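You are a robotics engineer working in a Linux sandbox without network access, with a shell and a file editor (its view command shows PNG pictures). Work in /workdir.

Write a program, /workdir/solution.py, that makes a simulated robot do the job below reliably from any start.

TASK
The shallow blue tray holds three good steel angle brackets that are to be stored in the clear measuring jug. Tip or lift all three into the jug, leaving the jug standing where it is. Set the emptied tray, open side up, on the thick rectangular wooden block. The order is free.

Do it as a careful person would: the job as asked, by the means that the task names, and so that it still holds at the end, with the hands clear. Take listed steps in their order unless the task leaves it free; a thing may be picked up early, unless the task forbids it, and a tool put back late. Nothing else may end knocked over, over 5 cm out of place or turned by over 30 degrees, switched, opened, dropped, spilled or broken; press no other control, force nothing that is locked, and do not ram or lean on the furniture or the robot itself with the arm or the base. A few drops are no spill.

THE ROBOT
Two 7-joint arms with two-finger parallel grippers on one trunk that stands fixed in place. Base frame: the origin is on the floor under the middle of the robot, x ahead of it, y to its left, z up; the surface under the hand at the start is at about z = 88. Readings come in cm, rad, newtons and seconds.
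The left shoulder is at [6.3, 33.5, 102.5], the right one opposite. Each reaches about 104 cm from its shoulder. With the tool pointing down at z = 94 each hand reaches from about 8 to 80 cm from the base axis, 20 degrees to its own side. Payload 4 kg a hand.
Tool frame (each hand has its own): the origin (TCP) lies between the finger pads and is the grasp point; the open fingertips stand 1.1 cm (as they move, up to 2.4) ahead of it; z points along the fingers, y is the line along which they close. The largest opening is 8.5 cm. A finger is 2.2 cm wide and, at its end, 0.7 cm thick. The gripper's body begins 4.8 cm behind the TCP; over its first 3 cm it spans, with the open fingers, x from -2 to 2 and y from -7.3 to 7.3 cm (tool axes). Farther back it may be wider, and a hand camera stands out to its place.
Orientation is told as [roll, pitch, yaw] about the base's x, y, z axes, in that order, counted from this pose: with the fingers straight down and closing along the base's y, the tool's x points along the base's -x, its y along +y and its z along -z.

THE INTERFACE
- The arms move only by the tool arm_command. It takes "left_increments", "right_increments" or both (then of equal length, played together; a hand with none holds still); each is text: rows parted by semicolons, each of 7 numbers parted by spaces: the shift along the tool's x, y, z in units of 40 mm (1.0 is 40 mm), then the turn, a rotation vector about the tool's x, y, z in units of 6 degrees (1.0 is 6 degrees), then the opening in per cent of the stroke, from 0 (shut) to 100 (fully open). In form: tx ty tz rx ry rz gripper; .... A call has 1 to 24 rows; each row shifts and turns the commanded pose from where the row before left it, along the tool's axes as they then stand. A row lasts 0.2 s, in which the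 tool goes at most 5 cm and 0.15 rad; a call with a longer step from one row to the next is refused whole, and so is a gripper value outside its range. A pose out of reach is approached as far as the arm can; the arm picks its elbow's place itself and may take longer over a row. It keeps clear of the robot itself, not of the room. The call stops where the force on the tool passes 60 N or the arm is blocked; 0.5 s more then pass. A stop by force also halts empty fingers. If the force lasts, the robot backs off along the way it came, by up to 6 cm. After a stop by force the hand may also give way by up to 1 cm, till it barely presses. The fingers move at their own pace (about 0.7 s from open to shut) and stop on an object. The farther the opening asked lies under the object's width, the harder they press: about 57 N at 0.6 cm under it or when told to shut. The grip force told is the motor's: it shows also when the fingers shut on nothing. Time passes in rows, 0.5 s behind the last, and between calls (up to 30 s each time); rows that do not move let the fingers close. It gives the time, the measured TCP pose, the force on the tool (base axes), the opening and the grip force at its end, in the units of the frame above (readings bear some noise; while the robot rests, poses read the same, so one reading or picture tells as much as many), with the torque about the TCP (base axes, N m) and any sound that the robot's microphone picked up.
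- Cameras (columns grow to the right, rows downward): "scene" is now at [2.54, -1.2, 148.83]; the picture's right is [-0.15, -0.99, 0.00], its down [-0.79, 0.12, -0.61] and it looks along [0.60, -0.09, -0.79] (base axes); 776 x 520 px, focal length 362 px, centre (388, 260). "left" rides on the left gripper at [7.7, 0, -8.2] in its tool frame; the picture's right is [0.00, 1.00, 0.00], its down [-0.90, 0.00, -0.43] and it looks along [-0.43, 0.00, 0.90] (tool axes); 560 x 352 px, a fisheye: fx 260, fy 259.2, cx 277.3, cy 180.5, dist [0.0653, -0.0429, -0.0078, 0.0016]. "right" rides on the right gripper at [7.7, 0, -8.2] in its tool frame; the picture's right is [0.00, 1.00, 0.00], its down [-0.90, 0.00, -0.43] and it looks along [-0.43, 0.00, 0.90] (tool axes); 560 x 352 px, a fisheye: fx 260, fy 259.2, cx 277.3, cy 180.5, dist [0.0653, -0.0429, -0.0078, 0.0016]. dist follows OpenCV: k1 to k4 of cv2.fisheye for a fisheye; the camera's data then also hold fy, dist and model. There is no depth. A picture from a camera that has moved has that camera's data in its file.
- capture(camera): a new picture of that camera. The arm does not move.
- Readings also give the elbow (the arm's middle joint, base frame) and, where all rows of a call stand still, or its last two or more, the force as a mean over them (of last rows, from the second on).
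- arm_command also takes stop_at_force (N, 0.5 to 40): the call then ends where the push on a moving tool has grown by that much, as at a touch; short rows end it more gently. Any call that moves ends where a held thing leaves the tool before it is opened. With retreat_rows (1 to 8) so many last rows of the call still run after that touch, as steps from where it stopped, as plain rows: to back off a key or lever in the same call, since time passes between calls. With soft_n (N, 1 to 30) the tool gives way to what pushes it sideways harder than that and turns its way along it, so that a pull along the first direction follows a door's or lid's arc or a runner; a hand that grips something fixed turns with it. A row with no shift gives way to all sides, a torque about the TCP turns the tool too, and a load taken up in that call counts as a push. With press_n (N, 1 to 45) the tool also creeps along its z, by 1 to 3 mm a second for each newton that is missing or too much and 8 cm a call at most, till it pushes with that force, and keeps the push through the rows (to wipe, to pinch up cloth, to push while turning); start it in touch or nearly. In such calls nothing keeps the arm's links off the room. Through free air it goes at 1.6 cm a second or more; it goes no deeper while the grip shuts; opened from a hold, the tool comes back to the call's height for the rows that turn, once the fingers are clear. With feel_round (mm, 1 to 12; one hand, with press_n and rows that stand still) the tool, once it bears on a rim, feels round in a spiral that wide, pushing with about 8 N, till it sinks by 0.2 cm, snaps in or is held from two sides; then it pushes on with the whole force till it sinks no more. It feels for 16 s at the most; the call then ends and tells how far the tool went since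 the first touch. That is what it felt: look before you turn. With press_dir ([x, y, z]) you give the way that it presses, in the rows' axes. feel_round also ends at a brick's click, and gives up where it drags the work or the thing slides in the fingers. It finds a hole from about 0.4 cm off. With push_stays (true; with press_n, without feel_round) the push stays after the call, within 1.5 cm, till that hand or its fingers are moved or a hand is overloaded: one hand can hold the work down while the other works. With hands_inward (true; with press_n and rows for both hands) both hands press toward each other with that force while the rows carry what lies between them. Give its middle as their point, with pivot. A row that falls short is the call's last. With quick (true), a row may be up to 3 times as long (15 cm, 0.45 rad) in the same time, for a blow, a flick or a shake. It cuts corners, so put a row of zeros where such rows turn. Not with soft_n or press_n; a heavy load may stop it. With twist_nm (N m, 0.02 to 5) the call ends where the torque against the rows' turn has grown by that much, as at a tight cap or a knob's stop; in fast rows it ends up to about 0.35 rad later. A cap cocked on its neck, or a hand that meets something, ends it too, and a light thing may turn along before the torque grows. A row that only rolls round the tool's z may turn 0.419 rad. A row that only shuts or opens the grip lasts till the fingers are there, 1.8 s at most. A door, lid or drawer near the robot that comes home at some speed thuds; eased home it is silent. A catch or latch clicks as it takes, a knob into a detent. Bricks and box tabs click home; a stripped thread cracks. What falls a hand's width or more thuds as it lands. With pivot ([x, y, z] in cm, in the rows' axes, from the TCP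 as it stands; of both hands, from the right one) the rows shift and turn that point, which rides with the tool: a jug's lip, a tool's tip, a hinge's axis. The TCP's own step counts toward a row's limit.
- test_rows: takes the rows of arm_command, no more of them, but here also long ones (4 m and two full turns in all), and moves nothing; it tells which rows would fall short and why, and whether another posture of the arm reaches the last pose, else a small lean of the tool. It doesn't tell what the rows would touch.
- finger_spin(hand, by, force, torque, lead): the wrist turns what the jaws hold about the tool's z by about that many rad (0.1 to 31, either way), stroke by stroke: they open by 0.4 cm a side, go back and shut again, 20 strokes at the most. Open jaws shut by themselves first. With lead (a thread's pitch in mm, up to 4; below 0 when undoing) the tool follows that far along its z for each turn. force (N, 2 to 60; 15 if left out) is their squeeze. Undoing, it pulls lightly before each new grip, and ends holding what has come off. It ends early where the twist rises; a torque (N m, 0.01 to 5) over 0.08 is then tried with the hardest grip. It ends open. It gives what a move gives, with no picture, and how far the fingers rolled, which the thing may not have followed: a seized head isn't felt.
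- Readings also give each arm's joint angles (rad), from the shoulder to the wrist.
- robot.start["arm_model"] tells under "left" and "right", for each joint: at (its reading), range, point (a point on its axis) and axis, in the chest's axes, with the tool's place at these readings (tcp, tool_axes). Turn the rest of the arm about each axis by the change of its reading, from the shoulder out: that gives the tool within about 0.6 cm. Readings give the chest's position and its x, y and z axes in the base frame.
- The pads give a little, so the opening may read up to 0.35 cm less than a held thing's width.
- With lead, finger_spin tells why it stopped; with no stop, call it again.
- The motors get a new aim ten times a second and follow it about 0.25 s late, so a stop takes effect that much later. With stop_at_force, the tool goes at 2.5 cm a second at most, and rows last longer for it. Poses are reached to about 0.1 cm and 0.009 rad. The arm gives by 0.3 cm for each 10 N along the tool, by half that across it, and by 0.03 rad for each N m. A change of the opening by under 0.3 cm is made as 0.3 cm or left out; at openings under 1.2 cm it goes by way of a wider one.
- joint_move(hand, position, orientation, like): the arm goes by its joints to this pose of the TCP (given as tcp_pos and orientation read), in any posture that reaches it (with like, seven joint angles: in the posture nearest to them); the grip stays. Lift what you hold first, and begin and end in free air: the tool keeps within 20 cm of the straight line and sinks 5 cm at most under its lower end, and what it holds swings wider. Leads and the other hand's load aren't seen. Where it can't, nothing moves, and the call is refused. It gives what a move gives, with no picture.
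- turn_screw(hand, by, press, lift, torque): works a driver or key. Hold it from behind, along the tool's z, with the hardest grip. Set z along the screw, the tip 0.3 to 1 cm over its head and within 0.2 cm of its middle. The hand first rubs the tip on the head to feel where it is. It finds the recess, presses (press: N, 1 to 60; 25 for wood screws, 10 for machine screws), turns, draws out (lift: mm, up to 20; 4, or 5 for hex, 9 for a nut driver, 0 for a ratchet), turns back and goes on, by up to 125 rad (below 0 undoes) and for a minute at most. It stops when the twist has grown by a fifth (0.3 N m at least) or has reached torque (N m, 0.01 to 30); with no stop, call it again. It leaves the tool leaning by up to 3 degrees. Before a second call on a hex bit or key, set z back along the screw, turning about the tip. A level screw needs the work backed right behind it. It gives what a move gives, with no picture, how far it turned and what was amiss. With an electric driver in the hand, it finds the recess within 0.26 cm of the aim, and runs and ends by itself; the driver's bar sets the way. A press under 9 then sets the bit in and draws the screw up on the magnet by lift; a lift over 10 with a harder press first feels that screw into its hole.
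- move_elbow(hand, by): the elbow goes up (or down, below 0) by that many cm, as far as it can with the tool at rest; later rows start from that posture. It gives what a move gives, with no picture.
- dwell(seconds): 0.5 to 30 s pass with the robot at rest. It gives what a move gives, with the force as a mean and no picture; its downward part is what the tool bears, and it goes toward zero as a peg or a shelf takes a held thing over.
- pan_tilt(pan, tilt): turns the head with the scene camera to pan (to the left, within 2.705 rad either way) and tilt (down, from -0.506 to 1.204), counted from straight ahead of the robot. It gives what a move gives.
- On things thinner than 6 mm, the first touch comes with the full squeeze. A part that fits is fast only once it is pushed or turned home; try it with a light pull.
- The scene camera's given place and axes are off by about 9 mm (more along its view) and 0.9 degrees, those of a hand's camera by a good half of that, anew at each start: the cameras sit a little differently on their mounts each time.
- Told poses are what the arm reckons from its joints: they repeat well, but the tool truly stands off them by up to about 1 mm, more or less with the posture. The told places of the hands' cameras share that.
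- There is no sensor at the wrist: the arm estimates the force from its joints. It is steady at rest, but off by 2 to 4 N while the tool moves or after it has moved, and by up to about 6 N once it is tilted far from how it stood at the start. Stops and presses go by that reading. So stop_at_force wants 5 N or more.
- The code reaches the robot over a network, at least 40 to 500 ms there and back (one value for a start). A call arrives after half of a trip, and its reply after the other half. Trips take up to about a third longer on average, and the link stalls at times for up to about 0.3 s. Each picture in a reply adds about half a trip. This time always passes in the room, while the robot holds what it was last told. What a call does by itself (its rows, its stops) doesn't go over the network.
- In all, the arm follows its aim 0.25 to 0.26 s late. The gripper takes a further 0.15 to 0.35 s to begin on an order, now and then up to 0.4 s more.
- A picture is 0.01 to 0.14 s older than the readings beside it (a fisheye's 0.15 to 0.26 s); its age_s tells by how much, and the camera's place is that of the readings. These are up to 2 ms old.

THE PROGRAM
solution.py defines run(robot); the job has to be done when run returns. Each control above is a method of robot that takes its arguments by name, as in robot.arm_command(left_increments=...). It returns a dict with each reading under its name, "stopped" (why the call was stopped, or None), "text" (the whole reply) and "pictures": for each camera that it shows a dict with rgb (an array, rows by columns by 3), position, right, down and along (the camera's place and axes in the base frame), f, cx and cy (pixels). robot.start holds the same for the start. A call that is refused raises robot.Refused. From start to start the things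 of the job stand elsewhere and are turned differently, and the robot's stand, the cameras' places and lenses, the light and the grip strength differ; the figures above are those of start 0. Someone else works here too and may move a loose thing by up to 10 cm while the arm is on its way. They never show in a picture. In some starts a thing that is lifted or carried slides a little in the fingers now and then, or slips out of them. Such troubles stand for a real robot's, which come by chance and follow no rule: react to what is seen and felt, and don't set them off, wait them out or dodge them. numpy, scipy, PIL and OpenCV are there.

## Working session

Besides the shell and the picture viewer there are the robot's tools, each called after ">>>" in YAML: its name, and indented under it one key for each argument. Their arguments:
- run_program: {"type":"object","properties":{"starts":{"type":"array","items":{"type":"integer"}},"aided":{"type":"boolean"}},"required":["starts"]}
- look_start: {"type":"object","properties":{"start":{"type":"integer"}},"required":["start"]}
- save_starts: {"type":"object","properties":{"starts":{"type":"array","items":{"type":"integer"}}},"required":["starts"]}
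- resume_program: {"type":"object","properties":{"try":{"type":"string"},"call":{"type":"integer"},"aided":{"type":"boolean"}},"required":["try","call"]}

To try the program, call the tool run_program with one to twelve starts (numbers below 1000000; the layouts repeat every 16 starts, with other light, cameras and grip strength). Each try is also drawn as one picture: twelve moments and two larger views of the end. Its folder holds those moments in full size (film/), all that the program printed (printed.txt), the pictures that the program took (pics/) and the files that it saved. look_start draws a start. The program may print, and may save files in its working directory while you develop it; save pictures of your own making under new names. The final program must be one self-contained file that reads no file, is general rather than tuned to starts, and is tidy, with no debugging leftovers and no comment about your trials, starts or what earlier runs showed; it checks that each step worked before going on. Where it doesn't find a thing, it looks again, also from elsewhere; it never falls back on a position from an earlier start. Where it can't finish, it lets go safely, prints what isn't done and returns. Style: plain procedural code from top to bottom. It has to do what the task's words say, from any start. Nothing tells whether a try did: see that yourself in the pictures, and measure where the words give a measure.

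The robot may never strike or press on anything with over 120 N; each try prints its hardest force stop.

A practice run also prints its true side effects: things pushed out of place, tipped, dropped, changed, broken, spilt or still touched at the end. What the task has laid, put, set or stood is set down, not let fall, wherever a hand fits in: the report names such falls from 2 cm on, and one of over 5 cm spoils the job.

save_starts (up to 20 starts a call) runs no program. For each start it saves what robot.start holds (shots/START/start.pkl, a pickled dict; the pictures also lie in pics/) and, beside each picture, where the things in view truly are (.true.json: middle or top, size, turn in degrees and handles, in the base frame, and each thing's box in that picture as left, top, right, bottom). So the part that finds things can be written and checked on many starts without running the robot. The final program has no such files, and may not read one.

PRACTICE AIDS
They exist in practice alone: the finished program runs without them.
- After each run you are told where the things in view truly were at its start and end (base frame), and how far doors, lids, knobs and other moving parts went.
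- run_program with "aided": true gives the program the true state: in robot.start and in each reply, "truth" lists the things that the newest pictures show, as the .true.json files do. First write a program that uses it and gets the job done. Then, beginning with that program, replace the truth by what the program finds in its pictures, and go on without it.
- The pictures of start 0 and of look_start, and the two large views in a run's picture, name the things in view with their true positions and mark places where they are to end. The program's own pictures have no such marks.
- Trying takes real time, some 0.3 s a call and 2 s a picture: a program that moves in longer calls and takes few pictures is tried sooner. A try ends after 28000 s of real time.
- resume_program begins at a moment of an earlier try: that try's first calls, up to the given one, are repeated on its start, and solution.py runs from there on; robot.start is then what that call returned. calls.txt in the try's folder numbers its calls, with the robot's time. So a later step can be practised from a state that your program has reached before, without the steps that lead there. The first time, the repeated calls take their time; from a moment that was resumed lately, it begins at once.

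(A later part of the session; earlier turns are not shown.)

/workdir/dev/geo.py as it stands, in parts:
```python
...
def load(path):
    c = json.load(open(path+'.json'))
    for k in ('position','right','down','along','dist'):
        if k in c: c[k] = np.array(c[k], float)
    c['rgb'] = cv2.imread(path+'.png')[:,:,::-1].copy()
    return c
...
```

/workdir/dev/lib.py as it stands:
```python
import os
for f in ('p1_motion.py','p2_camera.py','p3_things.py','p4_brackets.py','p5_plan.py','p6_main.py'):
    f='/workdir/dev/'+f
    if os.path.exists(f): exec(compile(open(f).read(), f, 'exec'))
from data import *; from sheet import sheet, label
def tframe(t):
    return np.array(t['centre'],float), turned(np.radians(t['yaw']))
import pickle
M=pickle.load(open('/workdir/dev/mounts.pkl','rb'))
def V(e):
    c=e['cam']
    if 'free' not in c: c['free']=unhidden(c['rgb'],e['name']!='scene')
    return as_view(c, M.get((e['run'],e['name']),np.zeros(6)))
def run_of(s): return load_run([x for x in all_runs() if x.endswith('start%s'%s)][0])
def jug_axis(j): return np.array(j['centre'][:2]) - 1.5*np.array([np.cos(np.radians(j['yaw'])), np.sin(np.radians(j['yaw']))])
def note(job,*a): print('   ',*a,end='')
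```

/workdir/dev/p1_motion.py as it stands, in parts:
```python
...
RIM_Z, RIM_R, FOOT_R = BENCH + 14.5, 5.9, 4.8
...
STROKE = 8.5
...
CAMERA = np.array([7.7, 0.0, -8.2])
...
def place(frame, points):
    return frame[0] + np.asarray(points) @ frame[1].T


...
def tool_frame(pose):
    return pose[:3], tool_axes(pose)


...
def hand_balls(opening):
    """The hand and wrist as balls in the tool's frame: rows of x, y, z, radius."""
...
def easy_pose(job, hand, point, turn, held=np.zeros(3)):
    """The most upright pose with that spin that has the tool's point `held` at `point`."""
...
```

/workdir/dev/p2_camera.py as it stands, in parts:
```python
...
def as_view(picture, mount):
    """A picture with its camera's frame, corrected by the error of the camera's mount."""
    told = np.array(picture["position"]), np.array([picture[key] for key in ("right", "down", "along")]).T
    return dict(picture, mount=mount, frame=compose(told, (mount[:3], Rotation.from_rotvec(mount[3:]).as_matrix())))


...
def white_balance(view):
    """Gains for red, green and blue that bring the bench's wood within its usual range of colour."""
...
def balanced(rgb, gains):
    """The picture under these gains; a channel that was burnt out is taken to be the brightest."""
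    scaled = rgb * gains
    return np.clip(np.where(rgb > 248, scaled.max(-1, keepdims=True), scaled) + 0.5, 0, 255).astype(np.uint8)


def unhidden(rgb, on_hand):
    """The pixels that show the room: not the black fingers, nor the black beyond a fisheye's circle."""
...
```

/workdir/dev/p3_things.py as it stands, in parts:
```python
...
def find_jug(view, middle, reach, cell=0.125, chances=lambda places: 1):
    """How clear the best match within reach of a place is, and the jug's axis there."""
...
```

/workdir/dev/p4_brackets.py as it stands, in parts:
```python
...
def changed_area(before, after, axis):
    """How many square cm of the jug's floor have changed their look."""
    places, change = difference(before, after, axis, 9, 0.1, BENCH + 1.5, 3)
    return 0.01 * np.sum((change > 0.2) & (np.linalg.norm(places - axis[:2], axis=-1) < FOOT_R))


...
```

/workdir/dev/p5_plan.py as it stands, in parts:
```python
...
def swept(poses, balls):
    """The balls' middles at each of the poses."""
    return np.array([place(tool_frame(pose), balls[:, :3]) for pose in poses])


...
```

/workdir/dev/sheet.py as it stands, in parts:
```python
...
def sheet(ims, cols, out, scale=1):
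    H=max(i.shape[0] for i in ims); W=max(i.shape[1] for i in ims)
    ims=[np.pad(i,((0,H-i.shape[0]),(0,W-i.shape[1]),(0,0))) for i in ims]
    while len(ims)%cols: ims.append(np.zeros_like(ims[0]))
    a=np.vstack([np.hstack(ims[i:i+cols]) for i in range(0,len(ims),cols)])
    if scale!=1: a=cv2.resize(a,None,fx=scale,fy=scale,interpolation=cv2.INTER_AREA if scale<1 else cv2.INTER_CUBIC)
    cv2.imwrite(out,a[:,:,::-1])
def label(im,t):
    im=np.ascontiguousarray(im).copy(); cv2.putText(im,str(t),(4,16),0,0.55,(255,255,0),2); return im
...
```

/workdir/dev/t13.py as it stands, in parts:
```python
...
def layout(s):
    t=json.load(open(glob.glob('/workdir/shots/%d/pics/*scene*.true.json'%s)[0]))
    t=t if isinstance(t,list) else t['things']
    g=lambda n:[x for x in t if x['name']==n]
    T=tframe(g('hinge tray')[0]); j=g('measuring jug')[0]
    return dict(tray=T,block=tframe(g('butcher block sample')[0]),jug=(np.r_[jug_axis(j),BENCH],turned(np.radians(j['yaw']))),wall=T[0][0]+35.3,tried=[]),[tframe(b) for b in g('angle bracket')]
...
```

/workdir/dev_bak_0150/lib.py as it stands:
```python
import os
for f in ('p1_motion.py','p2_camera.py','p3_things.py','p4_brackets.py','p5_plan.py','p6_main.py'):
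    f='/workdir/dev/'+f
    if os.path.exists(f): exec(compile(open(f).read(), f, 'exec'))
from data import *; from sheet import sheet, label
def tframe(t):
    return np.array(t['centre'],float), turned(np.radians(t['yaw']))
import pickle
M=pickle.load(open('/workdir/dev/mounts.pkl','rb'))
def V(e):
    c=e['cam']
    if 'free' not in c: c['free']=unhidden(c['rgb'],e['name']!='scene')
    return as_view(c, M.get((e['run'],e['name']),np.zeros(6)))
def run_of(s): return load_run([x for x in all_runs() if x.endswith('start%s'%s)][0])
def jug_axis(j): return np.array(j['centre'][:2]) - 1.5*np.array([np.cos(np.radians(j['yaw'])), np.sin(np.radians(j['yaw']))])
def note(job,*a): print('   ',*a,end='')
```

>>> run_program:
  starts: [2000,2001,2002,2003,2004,2005,2006,2007]

```text
start 2000: the program ran to its end; ended at 257 s after 123 calls; force stops 0; side effects: none; picture: runs/016_start2000/film.png
truly, at the start (base frame, cm): angle bracket middle [46.7, -16.2, 90.3], turned -106.0 degrees; measuring jug middle [34.7, 13.7, 95.2], turned -82.0 degrees; angle bracket middle [46.0, -9.0, 90.3], turned 180.0 degrees; angle bracket middle [44.6, -3.5, 90.3], turned -91.0 degrees; hinge tray middle [46.0, -9.0, 89.0], turned -90.0 degrees; butcher block sample middle [66.0, -35.7, 89.9], turned -179.0 degrees; red shop rag middle [36.0, -45.0, 88.3], its own corners [[41.5, -38.4, 88.1], [40.9, -38.3, 88.3], [40.9, -38.7, 88.4], [41.4, -39.0, 88.6]], 27% lying open; spare wafer downlight middle [34.0, 35.0, 88.8], turned 180.0 degrees
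truly, at the end (base frame, cm): angle bracket middle [32.6, 17.5, 90.9], turned 166.0 degrees; measuring jug middle [34.7, 13.8, 95.2], turned -82.0 degrees; angle bracket middle [32.8, 15.2, 90.4], turned 158.0 degrees; angle bracket middle [37.4, 16.9, 89.9], turned -8.0 degrees; hinge tray middle [65.9, -35.6, 92.8], turned -179.0 degrees; butcher block sample middle [66.0, -35.7, 89.9], turned -179.0 degrees; test pump lever middle [50.4, -72.0, 111.3], turned to -0.0 degrees (shut 0.0, open 32.0); spare wafer downlight middle [34.0, 52.0, 88.8], turned 180.0 degrees; range hood fan rotor middle [52.0, 63.6, 94.5], turned to -0.0 degrees (shut 0.0, open 360.0); red shop rag middle [36.0, -45.0, 88.3], its own corners [[41.5, -38.4, 88.1], [40.9, -38.3, 88.3], [40.9, -38.7, 88.4], [41.4, -39.0, 88.6]], 27% lying open; downlight test switch middle [52.7, 51.0, 90.6], turned to -0.0 degrees (shut 0.0, open 48.0); spare wafer downlight middle [34.0, 35.0, 88.8], turned 180.0 degrees; light colour dial middle [52.9, 39.0, 91.0], turned to 0.0 degrees (shut 0.0, open 120.0); test pump piston middle [64.0, -72.0, 102.5], slid to 0.0 (shut 0.0, open 3.0); blue ball valve middle [75.9, -46.5, 123.5], turned -84.0 degrees; blue ball valve lever middle [76.2, -50.0, 126.2], turned to -0.0 degrees (shut 90.0, open 0.0)
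truly, parts that move: range hood fan rotor turns from 0 (shut) to 360 (open) degrees: -0 at the start, -0 to -0 on the way, -0 at the end; downlight test switch turns from 0 (shut) to 48 (open) degrees: -0 at the start, -0 to -0 on the way, -0 at the end; light colour dial turns from 0 (shut) to 120 (open) degrees: 0 at the start, 0 to 0 on the way, 0 at the end; range hood fan dial turns from 0 (shut) to 120 (open) degrees: 0 at the start, 0 to 0 on the way, 0 at the end; test pump lever turns from 0 (shut) to 32 (open) degrees: -0 at the start, -0 to -0 on the way, -0 at the end; test pump piston slides from 0 (shut) to 30 (open) mm: 0 at the start, 0 to 0 on the way, 0 at the end; blue ball valve lever turns from 90 (shut) to 0 (open) degrees: -0 at the start, -0 to -0 on the way, -0 at the end; yellow ball valve lever turns from 90 (shut) to 0 (open) degrees: -0 at the start, -0 to -0 on the way, -0 at the end
trying again: left hand: stopped in row 4 (left hand): the held thing left the tool; the commanded pose is now the measured one
done: the brackets are in the jug and the tray stands on the block

start 2001: the program ran to its end; ended at 448 s after 193 calls; force stops 0; side effects: none; picture: runs/016_start2001/film.png
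truly, at the start (base frame, cm): angle bracket middle [55.9, -11.6, 90.3], turned 144.0 degrees; measuring jug middle [75.4, 18.3, 95.2], turned -167.0 degrees; angle bracket middle [56.0, -4.0, 90.3], turned 180.0 degrees; angle bracket middle [57.3, 1.1, 90.3], turned 76.0 degrees; hinge tray middle [56.0, -4.0, 89.0], turned -90.0 degrees; butcher block sample middle [53.3, -29.6, 90.1], turned -31.0 degrees; red shop rag middle [46.0, -40.3, 88.3], its own corners [[51.4, -33.8, 88.1], [51.0, -33.8, 88.1], [50.9, -34.1, 88.2], [51.5, -34.4, 88.3]], 26% lying open
truly, at the end (base frame, cm): angle bracket middle [78.9, 18.7, 92.2], turned 170.0 degrees; measuring jug middle [75.5, 18.3, 95.2], turned -166.0 degrees; angle bracket middle [75.7, 19.5, 88.6], turned -68.0 degrees; angle bracket middle [79.6, 18.1, 91.1], turned 52.0 degrees; hinge tray middle [53.1, -29.5, 93.0], turned -31.0 degrees; butcher block sample middle [53.3, -29.6, 90.1], turned -31.0 degrees; test pump lever middle [60.4, -67.0, 111.3], turned to -0.0 degrees (shut 0.0, open 32.0); spare wafer downlight middle [44.0, 57.0, 88.8], turned 180.0 degrees; spare wafer downlight middle [44.0, 40.0, 88.8], turned 180.0 degrees; red shop rag middle [46.0, -40.3, 88.3], its own corners [[51.4, -33.8, 88.1], [51.0, -33.8, 88.1], [50.9, -34.1, 88.2], [51.5, -34.4, 88.3]], 26% lying open; range hood fan rotor middle [62.0, 68.6, 94.5], turned to -0.0 degrees (shut 0.0, open 360.0); downlight test switch middle [62.7, 56.0, 90.6], turned to -0.0 degrees (shut 0.0, open 48.0); light colour dial middle [62.9, 44.0, 91.0], turned to 0.0 degrees (shut 0.0, open 120.0)
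truly, parts that move: range hood fan rotor turns from 0 (shut) to 360 (open) degrees: -0 at the start, -0 to -0 on the way, -0 at the end; downlight test switch turns from 0 (shut) to 48 (open) degrees: -0 at the start, -0 to -0 on the way, -0 at the end; light colour dial turns from 0 (shut) to 120 (open) degrees: 0 at the start, 0 to 0 on the way, 0 at the end; test pump lever turns from 0 (shut) to 32 (open) degrees: -0 at the start, -0 to -0 on the way, -0 at the end; ground fault reset button slides from 0 (shut) to 4 (open) mm: -0 at the start, -0 to -0 on the way, -0 at the end; ground fault test button slides from 0 (shut) to 4 (open) mm: -0 at the start, -0 to -0 on the way, -0 at the end; outlet tester trip button slides from 0 (shut) to 4 (open) mm: -0 at the start, -0 to -0 on the way, -0 at the end; voltage pen switch turns from 0 (shut) to 48 (open) degrees: -0 at the start, -0 to -0 on the way, -0 at the end
not done: only 1 of the 3 brackets were seen to arrive in the jug

start 2002: the program ran to its end; ended at 213 s after 107 calls; force stops 0; side effects: none; picture: runs/016_start2002/film.png
truly, at the start (base frame, cm): angle bracket middle [39.7, -1.7, 90.3], turned -128.0 degrees; measuring jug middle [57.4, 36.1, 95.2], turned 52.0 degrees; angle bracket middle [41.0, 6.0, 90.3], turned 180.0 degrees; angle bracket middle [41.0, 12.5, 90.3], turned 180.0 degrees; hinge tray middle [41.0, 6.0, 89.0], turned -90.0 degrees; butcher block sample middle [65.3, -20.0, 89.9], turned 99.0 degrees; red ball valve lever middle [70.5, -22.5, 126.2], turned to 0.0 degrees (shut 90.0, open 0.0); red shop rag middle [31.0, -30.0, 88.3], its own corners [[36.5, -23.4, 88.1], [35.9, -23.3, 88.3], [35.9, -23.7, 88.4], [36.4, -24.0, 88.6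]], 27% lying open; ground fault test button middle [76.3, -10.0, 112.0], slid to -0.0 (shut 0.0, open 0.4); blue ball valve middle [70.9, -31.5, 123.5], turned -84.0 degrees; ground fault reset button middle [76.3, -10.0, 108.0], slid to -0.0 (shut 0.0, open 0.4); spare wafer downlight middle [29.0, 50.0, 88.8], turned 180.0 degrees; blue ball valve lever middle [71.2, -35.0, 126.2], turned to -0.0 degrees (shut 90.0, open 0.0)
truly, at the end (base frame, cm): angle bracket middle [57.0, 32.6, 90.4], turned -80.0 degrees; measuring jug middle [57.4, 36.2, 95.2], turned 52.0 degrees; angle bracket middle [56.7, 37.3, 90.4], turned 73.0 degrees; angle bracket middle [56.3, 37.3, 89.9], turned 125.0 degrees; hinge tray middle [65.3, -20.1, 92.8], turned -81.0 degrees; butcher block sample middle [65.3, -20.0, 89.9], turned 99.0 degrees; test pump lever middle [45.4, -57.0, 111.3], turned to -0.0 degrees (shut 0.0, open 32.0); test pump piston middle [59.0, -57.0, 102.5], slid to 0.0 (shut 0.0, open 3.0); light colour dial middle [47.9, 54.0, 91.0], turned to 0.0 degrees (shut 0.0, open 120.0); spare wafer downlight middle [29.0, 50.0, 88.8], turned 180.0 degrees; yellow ball valve lever middle [70.6, -47.5, 126.2], turned to -0.0 degrees (shut 90.0, open 0.0); spare red ball valve middle [70.9, -56.5, 123.5], turned -97.0 degrees; spare red ball valve lever middle [70.5, -60.0, 126.2], turned to 0.0 degrees (shut 90.0, open 0.0); yellow ball valve middle [70.9, -44.0, 123.5], turned -94.0 degrees; downlight test switch middle [47.7, 66.0, 90.6], turned to -0.0 degrees (shut 0.0, open 48.0); test pump bleed valve middle [44.9, -73.0, 93.4], turned to 0.0 degrees (shut 0.0, open 90.0)
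truly, parts that move: red ball valve lever turns from 90 (shut) to 0 (open) degrees: 0 at the start, 0 to 0 on the way, 0 at the end; ground fault test button slides from 0 (shut) to 4 (open) mm: -0 at the start, -0 to -0 on the way, -0 at the end; ground fault reset button slides from 0 (shut) to 4 (open) mm: -0 at the start, -0 to -0 on the way, -0 at the end; blue ball valve lever turns from 90 (shut) to 0 (open) degrees: -0 at the start, -0 to -0 on the way, -0 at the end; light colour dial turns from 0 (shut) to 120 (open) degrees: 0 at the start, 0 to 0 on the way, 0 at the end; downlight test switch turns from 0 (shut) to 48 (open) degrees: -0 at the start, -0 to -0 on the way, -0 at the end; range hood fan rotor turns from 0 (shut) to 360 (open) degrees: -0 at the start, -0 to -0 on the way, -0 at the end; test pump lever turns from 0 (shut) to 32 (open) degrees: -0 at the start, -0 to -0 on the way, -0 at the end
done: the brackets are in the jug and the tray stands on the block

start 2003: the program ran to its end; ended at 258 s after 116 calls; force stops 0; side effects: none; picture: runs/016_start2003/film.png
truly, at the start (base frame, cm): angle bracket middle [52.0, -16.2, 90.3], turned 65.0 degrees; measuring jug middle [60.1, 15.4, 95.2], turned 175.0 degrees; angle bracket middle [51.0, -9.0, 90.3], turned 180.0 degrees; angle bracket middle [47.6, -2.4, 90.3], turned -60.0 degrees; hinge tray middle [51.0, -9.0, 89.0], turned -90.0 degrees; butcher block sample middle [69.8, -42.0, 89.9], turned 3.0 degrees; spare wafer downlight middle [39.0, 35.0, 88.8], turned 180.0 degrees
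truly, at the end (base frame, cm): angle bracket middle [60.7, 16.8, 90.3], turned -76.0 degrees; measuring jug middle [60.1, 15.7, 95.2], turned 176.0 degrees; angle bracket middle [63.0, 13.7, 90.4], turned 127.0 degrees; angle bracket middle [62.6, 14.0, 90.6], turned 110.0 degrees; hinge tray middle [69.3, -41.9, 92.8], turned -176.0 degrees; butcher block sample middle [69.8, -42.0, 89.9], turned 3.0 degrees; test pump lever middle [55.4, -72.0, 111.3], turned to -0.0 degrees (shut 0.0, open 32.0); spare wafer downlight middle [39.0, 52.0, 88.8], turned 180.0 degrees; red shop rag middle [41.0, -45.0, 88.3], its own corners [[46.5, -38.4, 88.1], [45.9, -38.3, 88.3], [45.9, -38.7, 88.4], [46.4, -39.0, 88.6]], 27% lying open; range hood fan rotor middle [57.0, 63.6, 94.5], turned to -0.0 degrees (shut 0.0, open 360.0); spare wafer downlight middle [39.0, 35.0, 88.8], turned 180.0 degrees; downlight test switch middle [57.7, 51.0, 90.6], turned to -0.0 degrees (shut 0.0, open 48.0); light colour dial middle [57.9, 39.0, 91.0], turned to 0.0 degrees (shut 0.0, open 120.0); test pump piston middle [69.0, -72.0, 102.5], slid to 0.0 (shut 0.0, open 3.0)
truly, parts that move: range hood fan rotor turns from 0 (shut) to 360 (open) degrees: -0 at the start, -0 to -0 on the way, -0 at the end; downlight test switch turns from 0 (shut) to 48 (open) degrees: -0 at the start, -0 to -0 on the way, -0 at the end; light colour dial turns from 0 (shut) to 120 (open) degrees: 0 at the start, 0 to 0 on the way, 0 at the end; range hood fan dial turns from 0 (shut) to 120 (open) degrees: 0 at the start, 0 to 0 on the way, 0 at the end; test pump lever turns from 0 (shut) to 32 (open) degrees: -0 at the start, -0 to -0 on the way, -0 at the end; test pump piston slides from 0 (shut) to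 30 (open) mm: 0 at the start, 0 to 0 on the way, 0 at the end; ground fault reset button slides from 0 (shut) to 4 (open) mm: -0 at the start, -0 to -0 on the way, -0 at the end; ground fault test button slides from 0 (shut) to 4 (open) mm: -0 at the start, -0 to -0 on the way, -0 at the end
trying again: left hand: stopped in row 2 (left hand): the force on the tool changed by as much as was asked; the commanded pose now lies on the row's line, as far along as the tool got
done: the brackets are in the jug and the tray stands on the block

start 2004: the program ran to its end; ended at 257 s after 106 calls; force stops 0; side effects: none; picture: runs/016_start2004/film.png
truly, at the start (base frame, cm): angle bracket middle [48.1, -6.5, 90.3], turned 65.0 degrees; measuring jug middle [64.6, 29.9, 95.2], turned 130.0 degrees; angle bracket middle [51.0, 1.0, 90.3], turned 180.0 degrees; angle bracket middle [52.7, 9.3, 90.3], turned -7.0 degrees; hinge tray middle [51.0, 1.0, 89.0], turned -90.0 degrees; butcher block sample middle [63.4, -23.5, 89.9], turned 168.0 degrees; red shop rag middle [41.0, -35.0, 88.3], its own corners [[46.5, -28.4, 88.1], [45.9, -28.3, 88.3], [45.9, -28.7, 88.4], [46.4, -29.0, 88.6]], 27% lying open; spare wafer downlight middle [39.0, 45.0, 88.8], turned 180.0 degrees
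truly, at the end (base frame, cm): angle bracket middle [65.9, 26.6, 90.6], turned -35.0 degrees; measuring jug middle [64.4, 29.8, 95.2], turned 130.0 degrees; angle bracket middle [66.2, 32.2, 89.9], turned 119.0 degrees; angle bracket middle [65.6, 27.4, 90.4], turned -25.0 degrees; hinge tray middle [63.4, -23.5, 92.8], turned -12.0 degrees; butcher block sample middle [63.4, -23.5, 89.9], turned 168.0 degrees; test pump lever middle [55.4, -62.0, 111.3], turned to -0.0 degrees (shut 0.0, open 32.0); spare wafer downlight middle [39.0, 45.0, 88.8], turned 180.0 degrees; spare wafer downlight middle [39.0, 62.0, 88.8], turned 180.0 degrees; light colour dial middle [57.9, 49.0, 91.0], turned to 0.0 degrees (shut 0.0, open 120.0); red shop rag middle [41.0, -35.0, 88.3], its own corners [[46.5, -28.4, 88.1], [45.9, -28.3, 88.3], [45.9, -28.7, 88.4], [46.4, -29.0, 88.6]], 27% lying open; downlight test switch middle [57.7, 61.0, 90.6], turned to -0.0 degrees (shut 0.0, open 48.0); test pump piston middle [69.0, -62.0, 102.5], slid to 0.0 (shut 0.0, open 3.0); range hood fan rotor middle [57.0, 73.6, 94.5], turned to -0.0 degrees (shut 0.0, open 360.0); test cap release tab middle [35.3, -79.0, 89.4], turned to -0.0 degrees (shut 0.0, open 14.0); push-fit test cap middle [37.0, -79.0, 89.4], turned 180.0 degrees
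truly, parts that move: light colour dial turns from 0 (shut) to 120 (open) degrees: 0 at the start, 0 to 0 on the way, 0 at the end; downlight test switch turns from 0 (shut) to 48 (open) degrees: -0 at the start, -0 to -0 on the way, -0 at the end; range hood fan rotor turns from 0 (shut) to 360 (open) degrees: -0 at the start, -0 to -0 on the way, -0 at the end; test pump lever turns from 0 (shut) to 32 (open) degrees: -0 at the start, -0 to -0 on the way, -0 at the end; test pump piston slides from 0 (shut) to 30 (open) mm: 0 at the start, 0 to 0 on the way, 0 at the end; test cap release tab turns from 0 (shut) to 14 (open) degrees: -0 at the start, -0 to -0 on the way, -0 at the end; ground fault reset button slides from 0 (shut) to 4 (open) mm: -0 at the start, -0 to -0 on the way, -0 at the end; ground fault test button slides from 0 (shut) to 4 (open) mm: -0 at the start, -0 to -0 on the way, -0 at the end
done: the brackets are in the jug and the tray stands on the block

start 2005: the program ran to its end; ended at 209 s after 105 calls; force stops 0; side effects: none; picture: runs/016_start2005/film.png
truly, at the start (base frame, cm): angle bracket middle [59.2, 4.3, 90.3], turned -79.0 degrees; measuring jug middle [46.7, 33.0, 95.2], turned -83.0 degrees; angle bracket middle [56.0, 11.0, 90.3], turned 180.0 degrees; angle bracket middle [55.0, 18.7, 90.3], turned 58.0 degrees; hinge tray middle [56.0, 11.0, 89.0], turned -90.0 degrees; butcher block sample middle [65.8, -21.6, 89.9], turned 26.0 degrees; red shop rag middle [46.0, -25.0, 88.3], its own corners [[51.5, -18.4, 88.1], [50.9, -18.3, 88.3], [50.9, -18.7, 88.4], [51.4, -19.0, 88.6]], 27% lying open
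truly, at the end (base frame, cm): angle bracket middle [45.7, 38.0, 89.9], turned 61.0 degrees; measuring jug middle [46.8, 33.0, 95.2], turned -83.0 degrees; angle bracket middle [46.9, 32.3, 90.4], turned 173.0 degrees; angle bracket middle [44.5, 33.5, 90.6], turned 148.0 degrees; hinge tray middle [65.7, -21.3, 92.8], turned -153.0 degrees; butcher block sample middle [65.8, -21.6, 89.9], turned 26.0 degrees; test pump lever middle [60.5, -52.0, 111.3], turned to -0.0 degrees (shut 0.0, open 32.0); spare wafer downlight middle [44.0, 55.0, 88.8], turned 180.0 degrees; test cap release tab middle [40.3, -69.0, 89.4], turned to -0.0 degrees (shut 0.0, open 14.0); push-fit test cap middle [42.0, -69.0, 89.4], turned 180.0 degrees; spare wafer downlight middle [44.0, 72.0, 88.8], turned 180.0 degrees; test pump bleed valve middle [59.9, -68.0, 93.4], turned to 0.0 degrees (shut 0.0, open 90.0); light colour dial middle [63.0, 59.0, 91.0], turned to 0.0 degrees (shut 0.0, open 120.0); test pump piston middle [74.0, -52.0, 102.5], slid to 0.0 (shut 0.0, open 3.0); test stub union wing nut middle [62.0, -74.0, 95.4], turned to 90.0 degrees (shut 0.0, open 90.0)
truly, parts that move: light colour dial turns from 0 (shut) to 120 (open) degrees: 0 at the start, 0 to 0 on the way, 0 at the end; test pump lever turns from 0 (shut) to 32 (open) degrees: -0 at the start, -0 to -0 on the way, -0 at the end; test cap release tab turns from 0 (shut) to 14 (open) degrees: -0 at the start, -0 to -0 on the way, -0 at the end; test pump bleed valve turns from 0 (shut) to 90 (open) degrees: 0 at the start, 0 to 0 on the way, 0 at the end; test pump piston slides from 0 (shut) to 30 (open) mm: 0 at the start, 0 to 0 on the way, 0 at the end; test stub union wing nut turns from 0 (shut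) to 90 (open) degrees: 90 at the start, 90 to 90 on the way, 90 at the end; ground fault reset button slides from 0 (shut) to 4 (open) mm: -0 at the start, -0 to -0 on the way, -0 at the end; ground fault test button slides from 0 (shut) to 4 (open) mm: -0 at the start, -0 to -0 on the way, -0 at the end
done: the brackets are in the jug and the tray stands on the block

start 2006: the program ran to its end; ended at 292 s after 151 calls; force stops 0; side effects: none; picture: runs/016_start2006/film.png
truly, at the start (base frame, cm): angle bracket middle [48.8, 3.2, 90.3], turned 118.0 degrees; measuring jug middle [42.4, 39.4, 95.2], turned -3.0 degrees; angle bracket middle [51.0, 11.0, 90.3], turned -180.0 degrees; angle bracket middle [48.9, 19.1, 90.3], turned -97.0 degrees; hinge tray middle [51.0, 11.0, 89.0], turned -90.0 degrees; butcher block sample middle [58.2, -14.7, 89.9], turned 150.0 degrees; red shop rag middle [41.0, -25.0, 88.3], its own corners [[46.5, -18.4, 88.1], [45.9, -18.3, 88.3], [45.9, -18.7, 88.4], [46.4, -19.0, 88.6]], 27% lying open; drain pipe coupling middle [67.3, 1.1, 147.5], turned -112.0 degrees; drain pipe coupling middle [67.2, 8.1, 147.5], turned -102.0 degrees; drain pipe elbow middle [69.2, -15.9, 147.4], turned -89.0 degrees; spare wafer downlight middle [39.0, 55.0, 88.8], turned -180.0 degrees
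truly, at the end (base frame, cm): angle bracket middle [40.6, 40.1, 90.6], turned -107.0 degrees; measuring jug middle [42.0, 39.5, 95.2], turned -3.0 degrees; angle bracket middle [42.4, 39.4, 89.9], turned -170.0 degrees; angle bracket middle [41.5, 41.6, 90.4], turned -133.0 degrees; hinge tray middle [58.3, -14.9, 92.8], turned -30.0 degrees; butcher block sample middle [58.2, -14.7, 89.9], turned 149.0 degrees; test pump lever middle [55.5, -52.0, 111.3], turned to -0.0 degrees (shut 0.0, open 32.0); spare wafer downlight middle [39.0, 55.0, 88.8], turned -180.0 degrees; test cap release tab middle [35.3, -69.0, 89.4], turned to -0.0 degrees (shut 0.0, open 14.0); push-fit test cap middle [37.0, -69.0, 89.4], turned -180.0 degrees; test pump bleed valve middle [54.9, -68.0, 93.4], turned to 0.0 degrees (shut 0.0, open 90.0); test pump piston middle [69.0, -52.0, 102.5], slid to 0.0 (shut 0.0, open 3.0); light colour dial middle [57.9, 59.0, 91.0], turned to 0.0 degrees (shut 0.0, open 120.0); spare wafer downlight middle [39.0, 72.0, 88.8], turned -180.0 degrees; test stub union wing nut middle [57.0, -74.0, 95.4], turned to 90.0 degrees (shut 0.0, open 90.0); downlight test switch middle [57.7, 71.0, 90.6], turned to -0.0 degrees (shut 0.0, open 48.0)
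truly, parts that move: light colour dial turns from 0 (shut) to 120 (open) degrees: 0 at the start, 0 to 0 on the way, 0 at the end; downlight test switch turns from 0 (shut) to 48 (open) degrees: -0 at the start, -0 to -0 on the way, -0 at the end; test pump lever turns from 0 (shut) to 32 (open) degrees: -0 at the start, -0 to -0 on the way, -0 at the end; test cap release tab turns from 0 (shut) to 14 (open) degrees: -0 at the start, -0 to -0 on the way, -0 at the end; test pump bleed valve turns from 0 (shut) to 90 (open) degrees: 0 at the start, 0 to 0 on the way, 0 at the end; test pump piston slides from 0 (shut) to 30 (open) mm: 0 at the start, 0 to 0 on the way, 0 at the end; test stub union wing nut turns from 0 (shut) to 90 (open) degrees: 90 at the start, 90 to 90 on the way, 90 at the end; ground fault reset button slides from 0 (shut) to 4 (open) mm: -0 at the start, -0 to -0 on the way, -0 at the end
trying again: left hand: stopped in row 6 (left hand): the held thing left the tool; the commanded pose is now the measured one
trying again: the fingers did not close on the bracket
trying again: left hand: stopped in row 5 (left hand): the held thing left the tool; the commanded pose is now the measured one
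done: the brackets are in the jug and the tray stands on the block

start 2007: the program ran to its end; ended at 208 s after 107 calls; force stops 0; side effects: none; picture: runs/016_start2007/film.png
truly, at the start (base frame, cm): angle bracket middle [58.1, -12.0, 90.3], turned 147.0 degrees; measuring jug middle [78.6, 21.8, 95.2], turned -3.0 degrees; angle bracket middle [56.0, -4.0, 90.3], turned 180.0 degrees; angle bracket middle [57.8, 1.9, 90.3], turned 66.0 degrees; hinge tray middle [56.0, -4.0, 89.0], turned -90.0 degrees; butcher block sample middle [56.0, -33.4, 90.2], turned 156.0 degrees; red shop rag middle [46.1, -40.0, 88.3], its own corners [[51.1, -33.7, 88.1], [50.3, -33.5, 88.2], [50.5, -33.6, 88.2], [51.7, -34.1, 88.2]], 26% lying open
truly, at the end (base frame, cm): angle bracket middle [79.3, 20.8, 90.6], turned -75.0 degrees; measuring jug middle [78.7, 21.9, 95.2], turned -3.0 degrees; angle bracket middle [75.0, 21.4, 88.6], turned -75.0 degrees; angle bracket middle [78.3, 22.9, 90.4], turned 15.0 degrees; hinge tray middle [55.9, -33.2, 93.1], turned -24.0 degrees; butcher block sample middle [56.0, -33.4, 90.2], turned 156.0 degrees; test pump lever middle [60.4, -67.0, 111.3], turned to -0.0 degrees (shut 0.0, open 32.0); spare wafer downlight middle [44.0, 57.0, 88.8], turned 180.0 degrees; spare wafer downlight middle [44.0, 40.0, 88.8], turned 180.0 degrees; red shop rag middle [46.1, -40.0, 88.3], its own corners [[51.1, -33.7, 88.1], [50.3, -33.5, 88.2], [50.5, -33.6, 88.3], [51.7, -34.1, 88.2]], 26% lying open; range hood fan rotor middle [62.0, 68.6, 94.5], turned to -0.0 degrees (shut 0.0, open 360.0); downlight test switch middle [62.7, 56.0, 90.6], turned to -0.0 degrees (shut 0.0, open 48.0); light colour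 dial middle [62.9, 44.0, 91.0], turned to 0.0 degrees (shut 0.0, open 120.0)
truly, parts that move: range hood fan rotor turns from 0 (shut) to 360 (open) degrees: -0 at the start, -0 to -0 on the way, -0 at the end; downlight test switch turns from 0 (shut) to 48 (open) degrees: -0 at the start, -0 to -0 on the way, -0 at the end; light colour dial turns from 0 (shut) to 120 (open) degrees: 0 at the start, 0 to 0 on the way, 0 at the end; test pump lever turns from 0 (shut) to 32 (open) degrees: -0 at the start, -0 to -0 on the way, -0 at the end; ground fault reset button slides from 0 (shut) to 4 (open) mm: -0 at the start, -0 to -0 on the way, -0 at the end; ground fault test button slides from 0 (shut) to 4 (open) mm: -0 at the start, -0 to -0 on the way, -0 at the end; outlet tester trip button slides from 0 (shut) to 4 (open) mm: -0 at the start, -0 to -0 on the way, -0 at the end; voltage pen switch turns from 0 (shut) to 48 (open) degrees: -0 at the start, -0 to -0 on the way, -0 at the end
done: the brackets are in the jug and the tray stands on the block
```

View /workdir/runs/016_start2001/film.png

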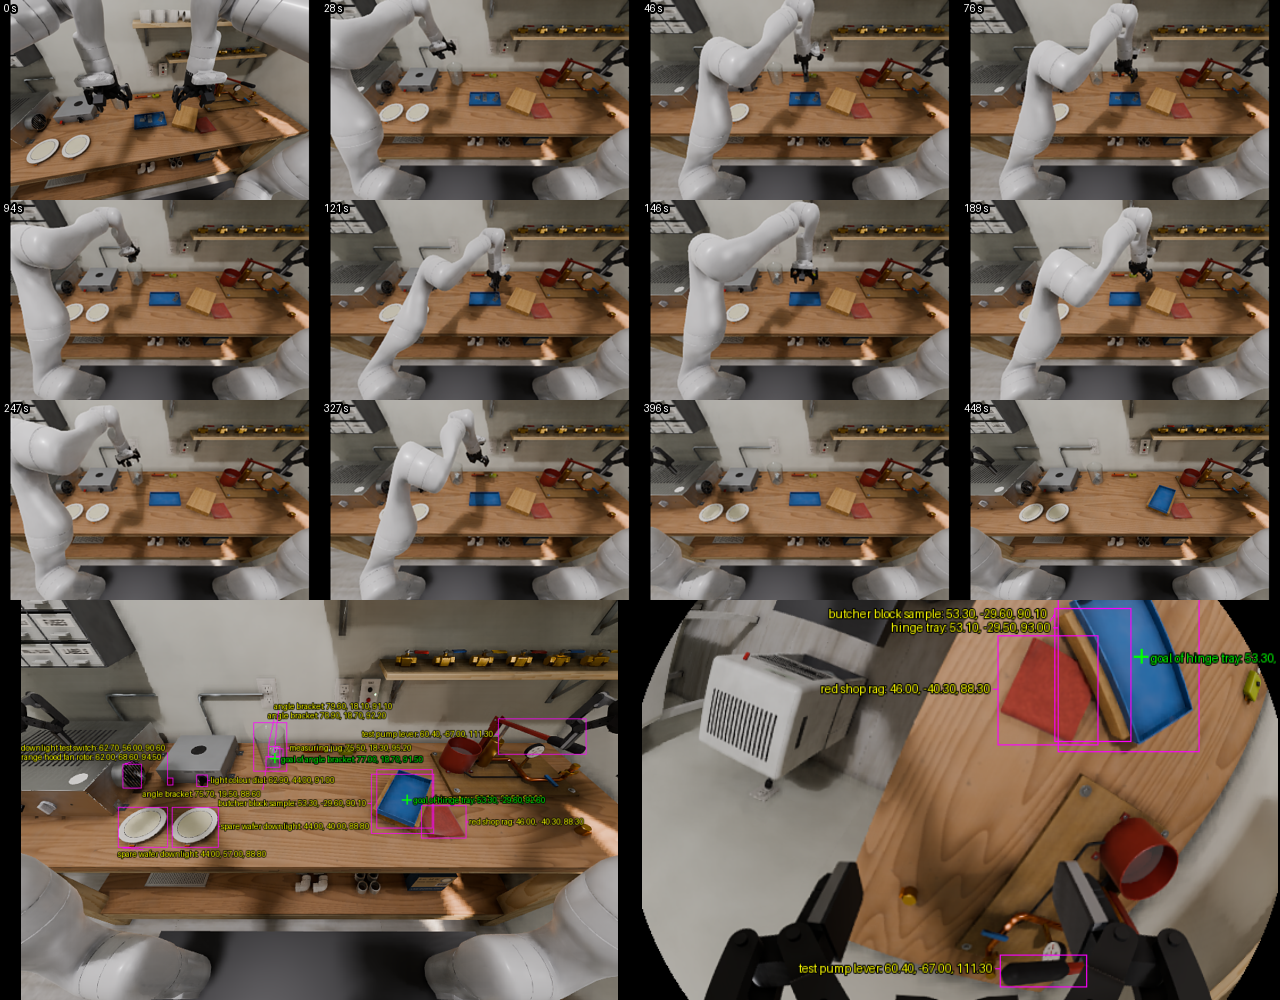

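```bash
cd /workdir/runs/016_start2001; ls; ls pics | grep -v json | tr '\n' ' '; cat printed.txt; cat pics/$(ls pics | grep json | sed -n 5p); cat /workdir/dev/data.py /workdir/dev/sheet.py /workdir/dev/show.py
```

```text
calls.txt
film
film.png
pics
printed.txt
solution.py
000_left.png 000_right.png 000_scene.png 005_scene.png 007_left.png 010_left.png 012_left.png 015_left.png 019_left.png 027_left.png 030_left.png 035_left.png 037_left.png 040_left.png 042_left.png 048_left.png 056_left.png 058_left.png 063_left.png 066_left.png 068_left.png 071_left.png 075_left.png 082_left.png 085_left.png 089_left.png 092_left.png 094_left.png 096_left.png 100_scene.png 102_left.png 104_left.png 107_left.png 110_left.png 112_left.png 114_left.png 117_left.png 119_left.png 121_left.png 124_left.png 126_left.png 128_left.png 131_left.png 133_left.png 135_left.png 138_left.png 140_left.png 142_left.png 145_left.png 147_left.png 149_left.png 151_left.png 154_left.png 156_left.png 158_left.png 160_left.png 163_left.png 165_left.png 167_left.png 169_left.png 172_left.png 174_left.png 176_left.png 178_left.png 180_left.png 182_left.png 185_left.png 187_left.png 189_left.png 191_left.png 193_left.png 195_left.png 199_scene.png 201_right.png 203_right.png 205_right.png 207_right.png 210_right.png 216_right.png 222_right.png 224_right.png 226_right.png not done: only 1 of the 3 brackets were seen to arrive in the jug
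{"position": [44.85, -1.18, 116.28], "right": [0.1228, 0.9923, -0.0184], "down": [0.8833, -0.1008, 0.4578], "along": [0.4524, -0.0725, -0.8889], "f": 260.0, "cx": 277.3, "cy": 180.5, "fy": 259.2, "dist": [0.0653, -0.0429, -0.0078, 0.0016], "model": "fisheye", "age_s": 0.205}import pickle, glob, os, numpy as np, cv2
def load_run(d):
    D = pickle.load(open(d+'/data.pkl', 'rb'))
    files = {c: sorted(glob.glob('%s/pics/*_%s.png' % (d, c))) for c in ('left', 'right', 'scene')}
    for e in D:
        e['run'] = os.path.basename(d)
        if 'rgb' not in e['cam']:
            f = files[e['name']].pop(0)
            e['cam']['rgb'] = cv2.imread(f)[:, :, ::-1].copy()
    return D
def get(D, tag, name=None):
    for e in D:
        if e['tag'] == tag and (name is None or e['name'] == name): return e
def named(e, n): return [t for t in e['truth'] if t['name'] == n]
def all_runs():
    ds = sorted(glob.glob('/workdir/runs/005_*')+glob.glob('/workdir/runs/006_*'), key=lambda d: int(d.split('start')[1]))
    return ds
import sys, pickle, numpy as np, cv2
def sheet(ims, cols, out, scale=1):
    H=max(i.shape[0] for i in ims); W=max(i.shape[1] for i in ims)
    ims=[np.pad(i,((0,H-i.shape[0]),(0,W-i.shape[1]),(0,0))) for i in ims]
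    while len(ims)%cols: ims.append(np.zeros_like(ims[0]))
    a=np.vstack([np.hstack(ims[i:i+cols]) for i in range(0,len(ims),cols)])
    if scale!=1: a=cv2.resize(a,None,fx=scale,fy=scale,interpolation=cv2.INTER_AREA if scale<1 else cv2.INTER_CUBIC)
    cv2.imwrite(out,a[:,:,::-1])
def label(im,t):
    im=np.ascontiguousarray(im).copy(); cv2.putText(im,str(t),(4,16),0,0.55,(255,255,0),2); return im
if __name__=='__main__':
    D=pickle.load(open(sys.argv[1]+'/data.pkl','rb'))
    tags=sys.argv[2].split(',')
    sheet([label(d['cam']['rgb'],d['tag']) for t in tags for d in D if d['tag']==t and d['name']!='scene'],3,'/workdir/view/z.png')
import sys
from lib import *
ims=[]
for a in sys.argv[1:]:
    r,ps=a.split(':'); D=load_run('/workdir/runs/'+r.replace('_','_start'))
    for p in ps.split(','):
        im=D[int(p)]['cam']['rgb']
        if im.shape[1]!=560: im=cv2.resize(im,(525,352),interpolation=cv2.INTER_AREA)
        ims.append(label(im,r+' p'+p))
sheet(ims,3 if len(ims)!=4 else 2,'/workdir/view/z.png')
```

```bash
cd /workdir/dev; cat > raw.py <<'E'
from lib import *
import json
def rv(run,n,cam='left',first=None):
    b='/workdir/runs/%s/pics/%03d_%s'%(run,n,cam); c=json.load(open(b+'.json')); c['rgb']=cv2.imread(b+'.png')[:,:,::-1].copy()
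    v=as_view(c,np.zeros(6))
    f=sorted(glob.glob('/workdir/runs/%s/pics/*_%s.png'%(run,cam)))[1][:-4]; c0=json.load(open(f+'.json')); c0['rgb']=cv2.imread(f+'.png')[:,:,::-1].copy()
    rgb=balanced(v['rgb'],white_balance(as_view(c0,np.zeros(6))))
    return dict(v,rgb=rgb,free=unhidden(rgb,cam!='scene'))
def numbers(run,cam='left'): return [int(os.path.basename(f)[:3]) for f in sorted(glob.glob('/workdir/runs/%s/pics/*_%s.png'%(run,cam)))][1:]
if __name__=='__main__':
    import sys
    ims=[]
    for a in sys.argv[1:]:
        r,ps=a.split(':'); r=r.replace('_','_start')
        for p in ps.split(','):
            f=glob.glob('/workdir/runs/%s/pics/%03d_*.png'%(r,int(p)))[0]; im=cv2.imread(f)[:,:,::-1]
            if im.shape[1]!=560: im=cv2.resize(im,(525,352),interpolation=cv2.INTER_AREA)
            ims.append(label(im,r+' '+p))
    sheet(ims,3 if len(ims)!=4 else 2,'/workdir/view/z.png')
E
python raw.py 016_2001:15,35,63,89
python - <<'E'
import sys; sys.path.insert(0,'/workdir/dev')
from raw import *
vs=[rv('016_start2001',n) for n in (15,35,63,89)]
for a,b in zip(vs,vs[1:]):
    s,ax=find_jug(b,np.array([77,18.5,88]),13); print(s,ax,changed_area(a,b,ax))
E
```

```text
0.81933224 [77.125 18.75 ] 0.37
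0.855546 [77.25  18.625] 1.34
0.72626317 [77.25 18.5 ] 8.09
```

View /workdir/view/z.png

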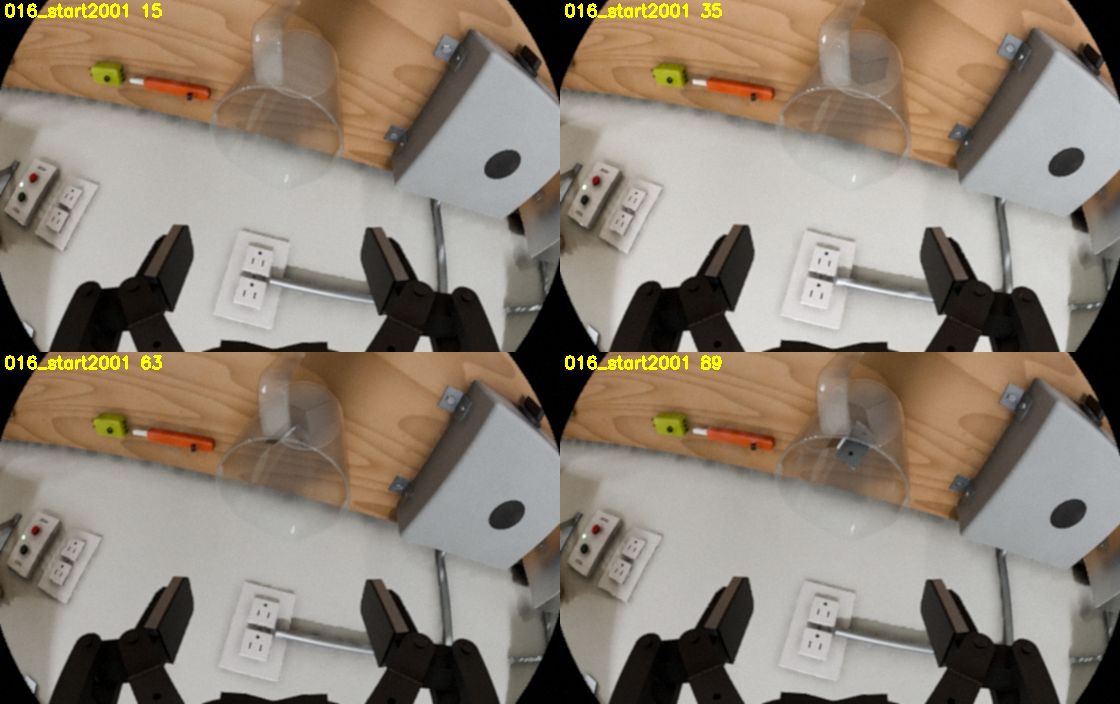

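```bash
cd /workdir/dev; cat > t35.py <<'E'
from t13 import *
np.set_printoptions(precision=2,suppress=True,linewidth=200)
def viewpoint(job, hand, point, turn, ahead, distance):
    balls, way = hand_balls(STROKE), np.array([-np.sin(ahead), 0, np.cos(ahead)])
    for length in np.arange(distance, 50, 1.5):
        pose = easy_pose(job, hand, point, turn, CAMERA + length * way)
        if (swept([pose], balls)[..., 2] - balls[:, 3]).min() > RIM_Z + 3.5: break
    return pose
for s in range(16):
    job,_=layout(s); o=''
    for turn,ahead in ((0.4,0.3),(3.1,0.3),(3.1,0.2),(1.7,0.3)):
        p=viewpoint(job,'left',np.r_[job['jug'][0][:2],RIM_Z],turn,ahead,22); c=place(tool_frame(p),CAMERA)-np.r_[job['jug'][0][:2],RIM_Z]
        b=hand_balls(STROKE); wallgap=(job['wall']-swept([p],b)[...,0]-b[:,3]).min()
        o+=' | off %4.1f h %4.1f lean %.2f wall %4.1f'%(np.linalg.norm(c[:2]),c[2],np.linalg.norm(p[4:]),wallgap)
    print('%2d'%s,job['jug'][0][:2],o)
E
python t35.py; cat /workdir/runs/016_start2003/calls.txt | sed -n 1,70p | awk '{printf "%s:%s:%s ",$1,$2,substr($4,1,3)}'; ls /workdir/runs/016_start2003/pics | grep -v json | tr '\n' ' '
```

```text
 0 [34.49 15.19]  | off  6.5 h 21.0 lean 0.00 wall 40.1 | off  6.5 h 21.0 lean 0.00 wall 38.8 | off  4.4 h 21.6 lean 0.00 wall 40.5 | off  6.5 h 21.0 lean 0.00 wall 39.3
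 1 [76.86 18.64]  | off 15.8 h 15.3 lean 0.52 wall 17.7 | off  3.4 h 21.7 lean 0.44 wall 15.4 | off  4.4 h 21.6 lean 0.40 wall 16.4 | off 11.0 h 19.0 lean 0.48 wall 15.0
 2 [56.48 34.92]  | off 13.3 h 17.6 lean 0.36 wall 20.3 | off  0.5 h 22.0 lean 0.32 wall 17.8 | off  1.8 h 21.9 lean 0.28 wall 19.1 | off  9.2 h 20.0 lean 0.36 wall 18.8
 3 [61.49 15.27]  | off 11.3 h 18.9 lean 0.24 wall 25.1 | off  2.2 h 21.9 lean 0.20 wall 20.3 | off  0.9 h 22.0 lean 0.16 wall 21.4 | off  7.7 h 20.6 lean 0.24 wall 21.0
 4 [65.56 28.75]  | off 13.3 h 17.6 lean 0.36 wall 21.6 | off  0.5 h 22.0 lean 0.32 wall 18.8 | off  0.9 h 22.0 lean 0.24 wall 19.1 | off  8.7 h 20.2 lean 0.32 wall 18.8
 5 [46.52 34.49]  | off  6.5 h 21.0 lean 0.00 wall 38.2 | off  6.5 h 21.0 lean 0.00 wall 35.5 | off  4.4 h 21.6 lean 0.00 wall 37.6 | off  6.5 h 21.0 lean 0.00 wall 37.4
 6 [40.9  39.48]  | off  6.5 h 21.0 lean 0.00 wall 38.9 | off  6.5 h 21.0 lean 0.00 wall 36.2 | off  4.4 h 21.6 lean 0.00 wall 38.3 | off  6.5 h 21.0 lean 0.00 wall 38.4
 7 [77.1  21.88]  | off 15.8 h 15.3 lean 0.52 wall 17.3 | off  3.3 h 21.8 lean 0.44 wall 15.1 | off  4.4 h 21.6 lean 0.40 wall 16.2 | off 11.0 h 19.0 lean 0.48 wall 14.9
 8 [66.83 19.79]  | off 13.9 h 17.0 lean 0.40 wall 21.3 | off  0.5 h 22.0 lean 0.32 wall 17.5 | off  1.8 h 21.9 lean 0.28 wall 18.8 | off  9.2 h 20.0 lean 0.36 wall 17.9
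 9 [77.82 33.32]  | off 15.8 h 15.3 lean 0.52 wall 16.0 | off  4.0 h 21.6 lean 0.48 wall 15.2 | off  5.2 h 21.4 lean 0.44 wall 16.4 | off 11.0 h 19.0 lean 0.48 wall 14.5
10 [73.91 19.92]  | off 14.6 h 16.5 lean 0.44 wall 19.6 | off  2.2 h 21.9 lean 0.40 wall 17.3 | off  2.6 h 21.8 lean 0.32 wall 17.6 | off  9.8 h 19.7 lean 0.40 wall 16.6
11 [49.5 19.9]  | off 10.5 h 19.3 lean 0.20 wall 26.4 | off  3.1 h 21.8 lean 0.16 wall 21.4 | off  1.8 h 21.9 lean 0.12 wall 22.5 | off  7.3 h 20.8 lean 0.20 wall 22.4
12 [39.16 24.27]  | off  6.5 h 21.0 lean 0.00 wall 45.5 | off  6.5 h 21.0 lean 0.00 wall 43.2 | off  4.4 h 21.6 lean 0.00 wall 45.2 | off  6.5 h 21.0 lean 0.00 wall 44.4
13 [54.17 21.69]  | off 10.4 h 19.4 lean 0.20 wall 26.4 | off  3.1 h 21.8 lean 0.16 wall 21.6 | off  1.8 h 21.9 lean 0.12 wall 22.8 | off  7.3 h 20.8 lean 0.20 wall 22.8
14 [71.76 35.57]  | off 13.9 h 17.0 lean 0.40 wall 20.5 | off  0.5 h 22.0 lean 0.32 wall 17.5 | off  1.8 h 21.9 lean 0.28 wall 18.8 | off  9.2 h 20.0 lean 0.36 wall 18.5
15 [56.3 34.1]  | off 11.1 h 19.0 lean 0.24 wall 24.0 | off  2.2 h 21.9 lean 0.20 wall 20.2 | off  0.9 h 22.0 lean 0.16 wall 21.5 | off  7.7 h 20.6 lean 0.24 wall 21.8
1:4.3:arm 2:8.6:arm 3:10.0:pan 4:10.3:cap 5:14.7:arm 6:15.0:cap 7:18.4:arm 8:18.7:cap 9:22.1:arm 10:22.4:cap 11:29.0:arm 12:29.2:cap 13:36.2:tes 14:40.8:arm 15:41.1:cap 16:44.4:arm 17:47.0:arm 18:49.4:arm 19:49.6:cap 20:53.1:arm 21:53.4:cap 22:56.8:arm 23:57.1:cap 24:65.2:tes 25:67.6:arm 26:67.9:cap 27:71.2:arm 28:73.8:arm 29:76.5:arm 30:77.0:tes 31:79.9:arm 32:80.2:cap 33:84.0:arm 34:84.3:cap 35:86.0:arm 36:87.8:arm 37:89.6:arm 38:90.1:cap 39:92.9:arm 40:93.1:cap 41:96.5:arm 42:96.8:cap 43:100.2:arm 44:100.5:cap 45:106.5:tes 46:111.7:arm 47:111.9:cap 48:115.4:arm 49:117.0:arm 50:119.8:arm 51:120.3:tes 52:122.9:arm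 53:123.2:cap 54:127.4:arm 55:127.8:cap 56:129.4:arm 57:131.2:arm 58:133.9:arm 59:134.2:cap 60:136.9:arm 61:137.1:cap 62:140.5:arm 63:140.9:cap 64:144.2:arm 65:144.5:cap 66:148.5:tes 67:152.9:arm 68:153.2:cap 69:156.6:arm 70:158.7:arm 000_left.png 000_right.png 000_scene.png 005_scene.png 007_left.png 010_left.png 012_left.png 015_left.png 019_left.png 025_left.png 027_left.png 030_left.png 034_left.png 042_left.png 045_left.png 050_left.png 052_left.png 055_left.png 057_left.png 061_left.png 069_left.png 071_left.png 076_left.png 079_left.png 081_left.png 084_left.png 088_left.png 095_left.png 098_left.png 102_left.png 105_left.png 107_left.png 109_left.png 113_scene.png 115_right.png 117_right.png 120_right.png 122_right.png 126_right.png 132_right.png 138_right.png 141_right.png 143_right.png 
```

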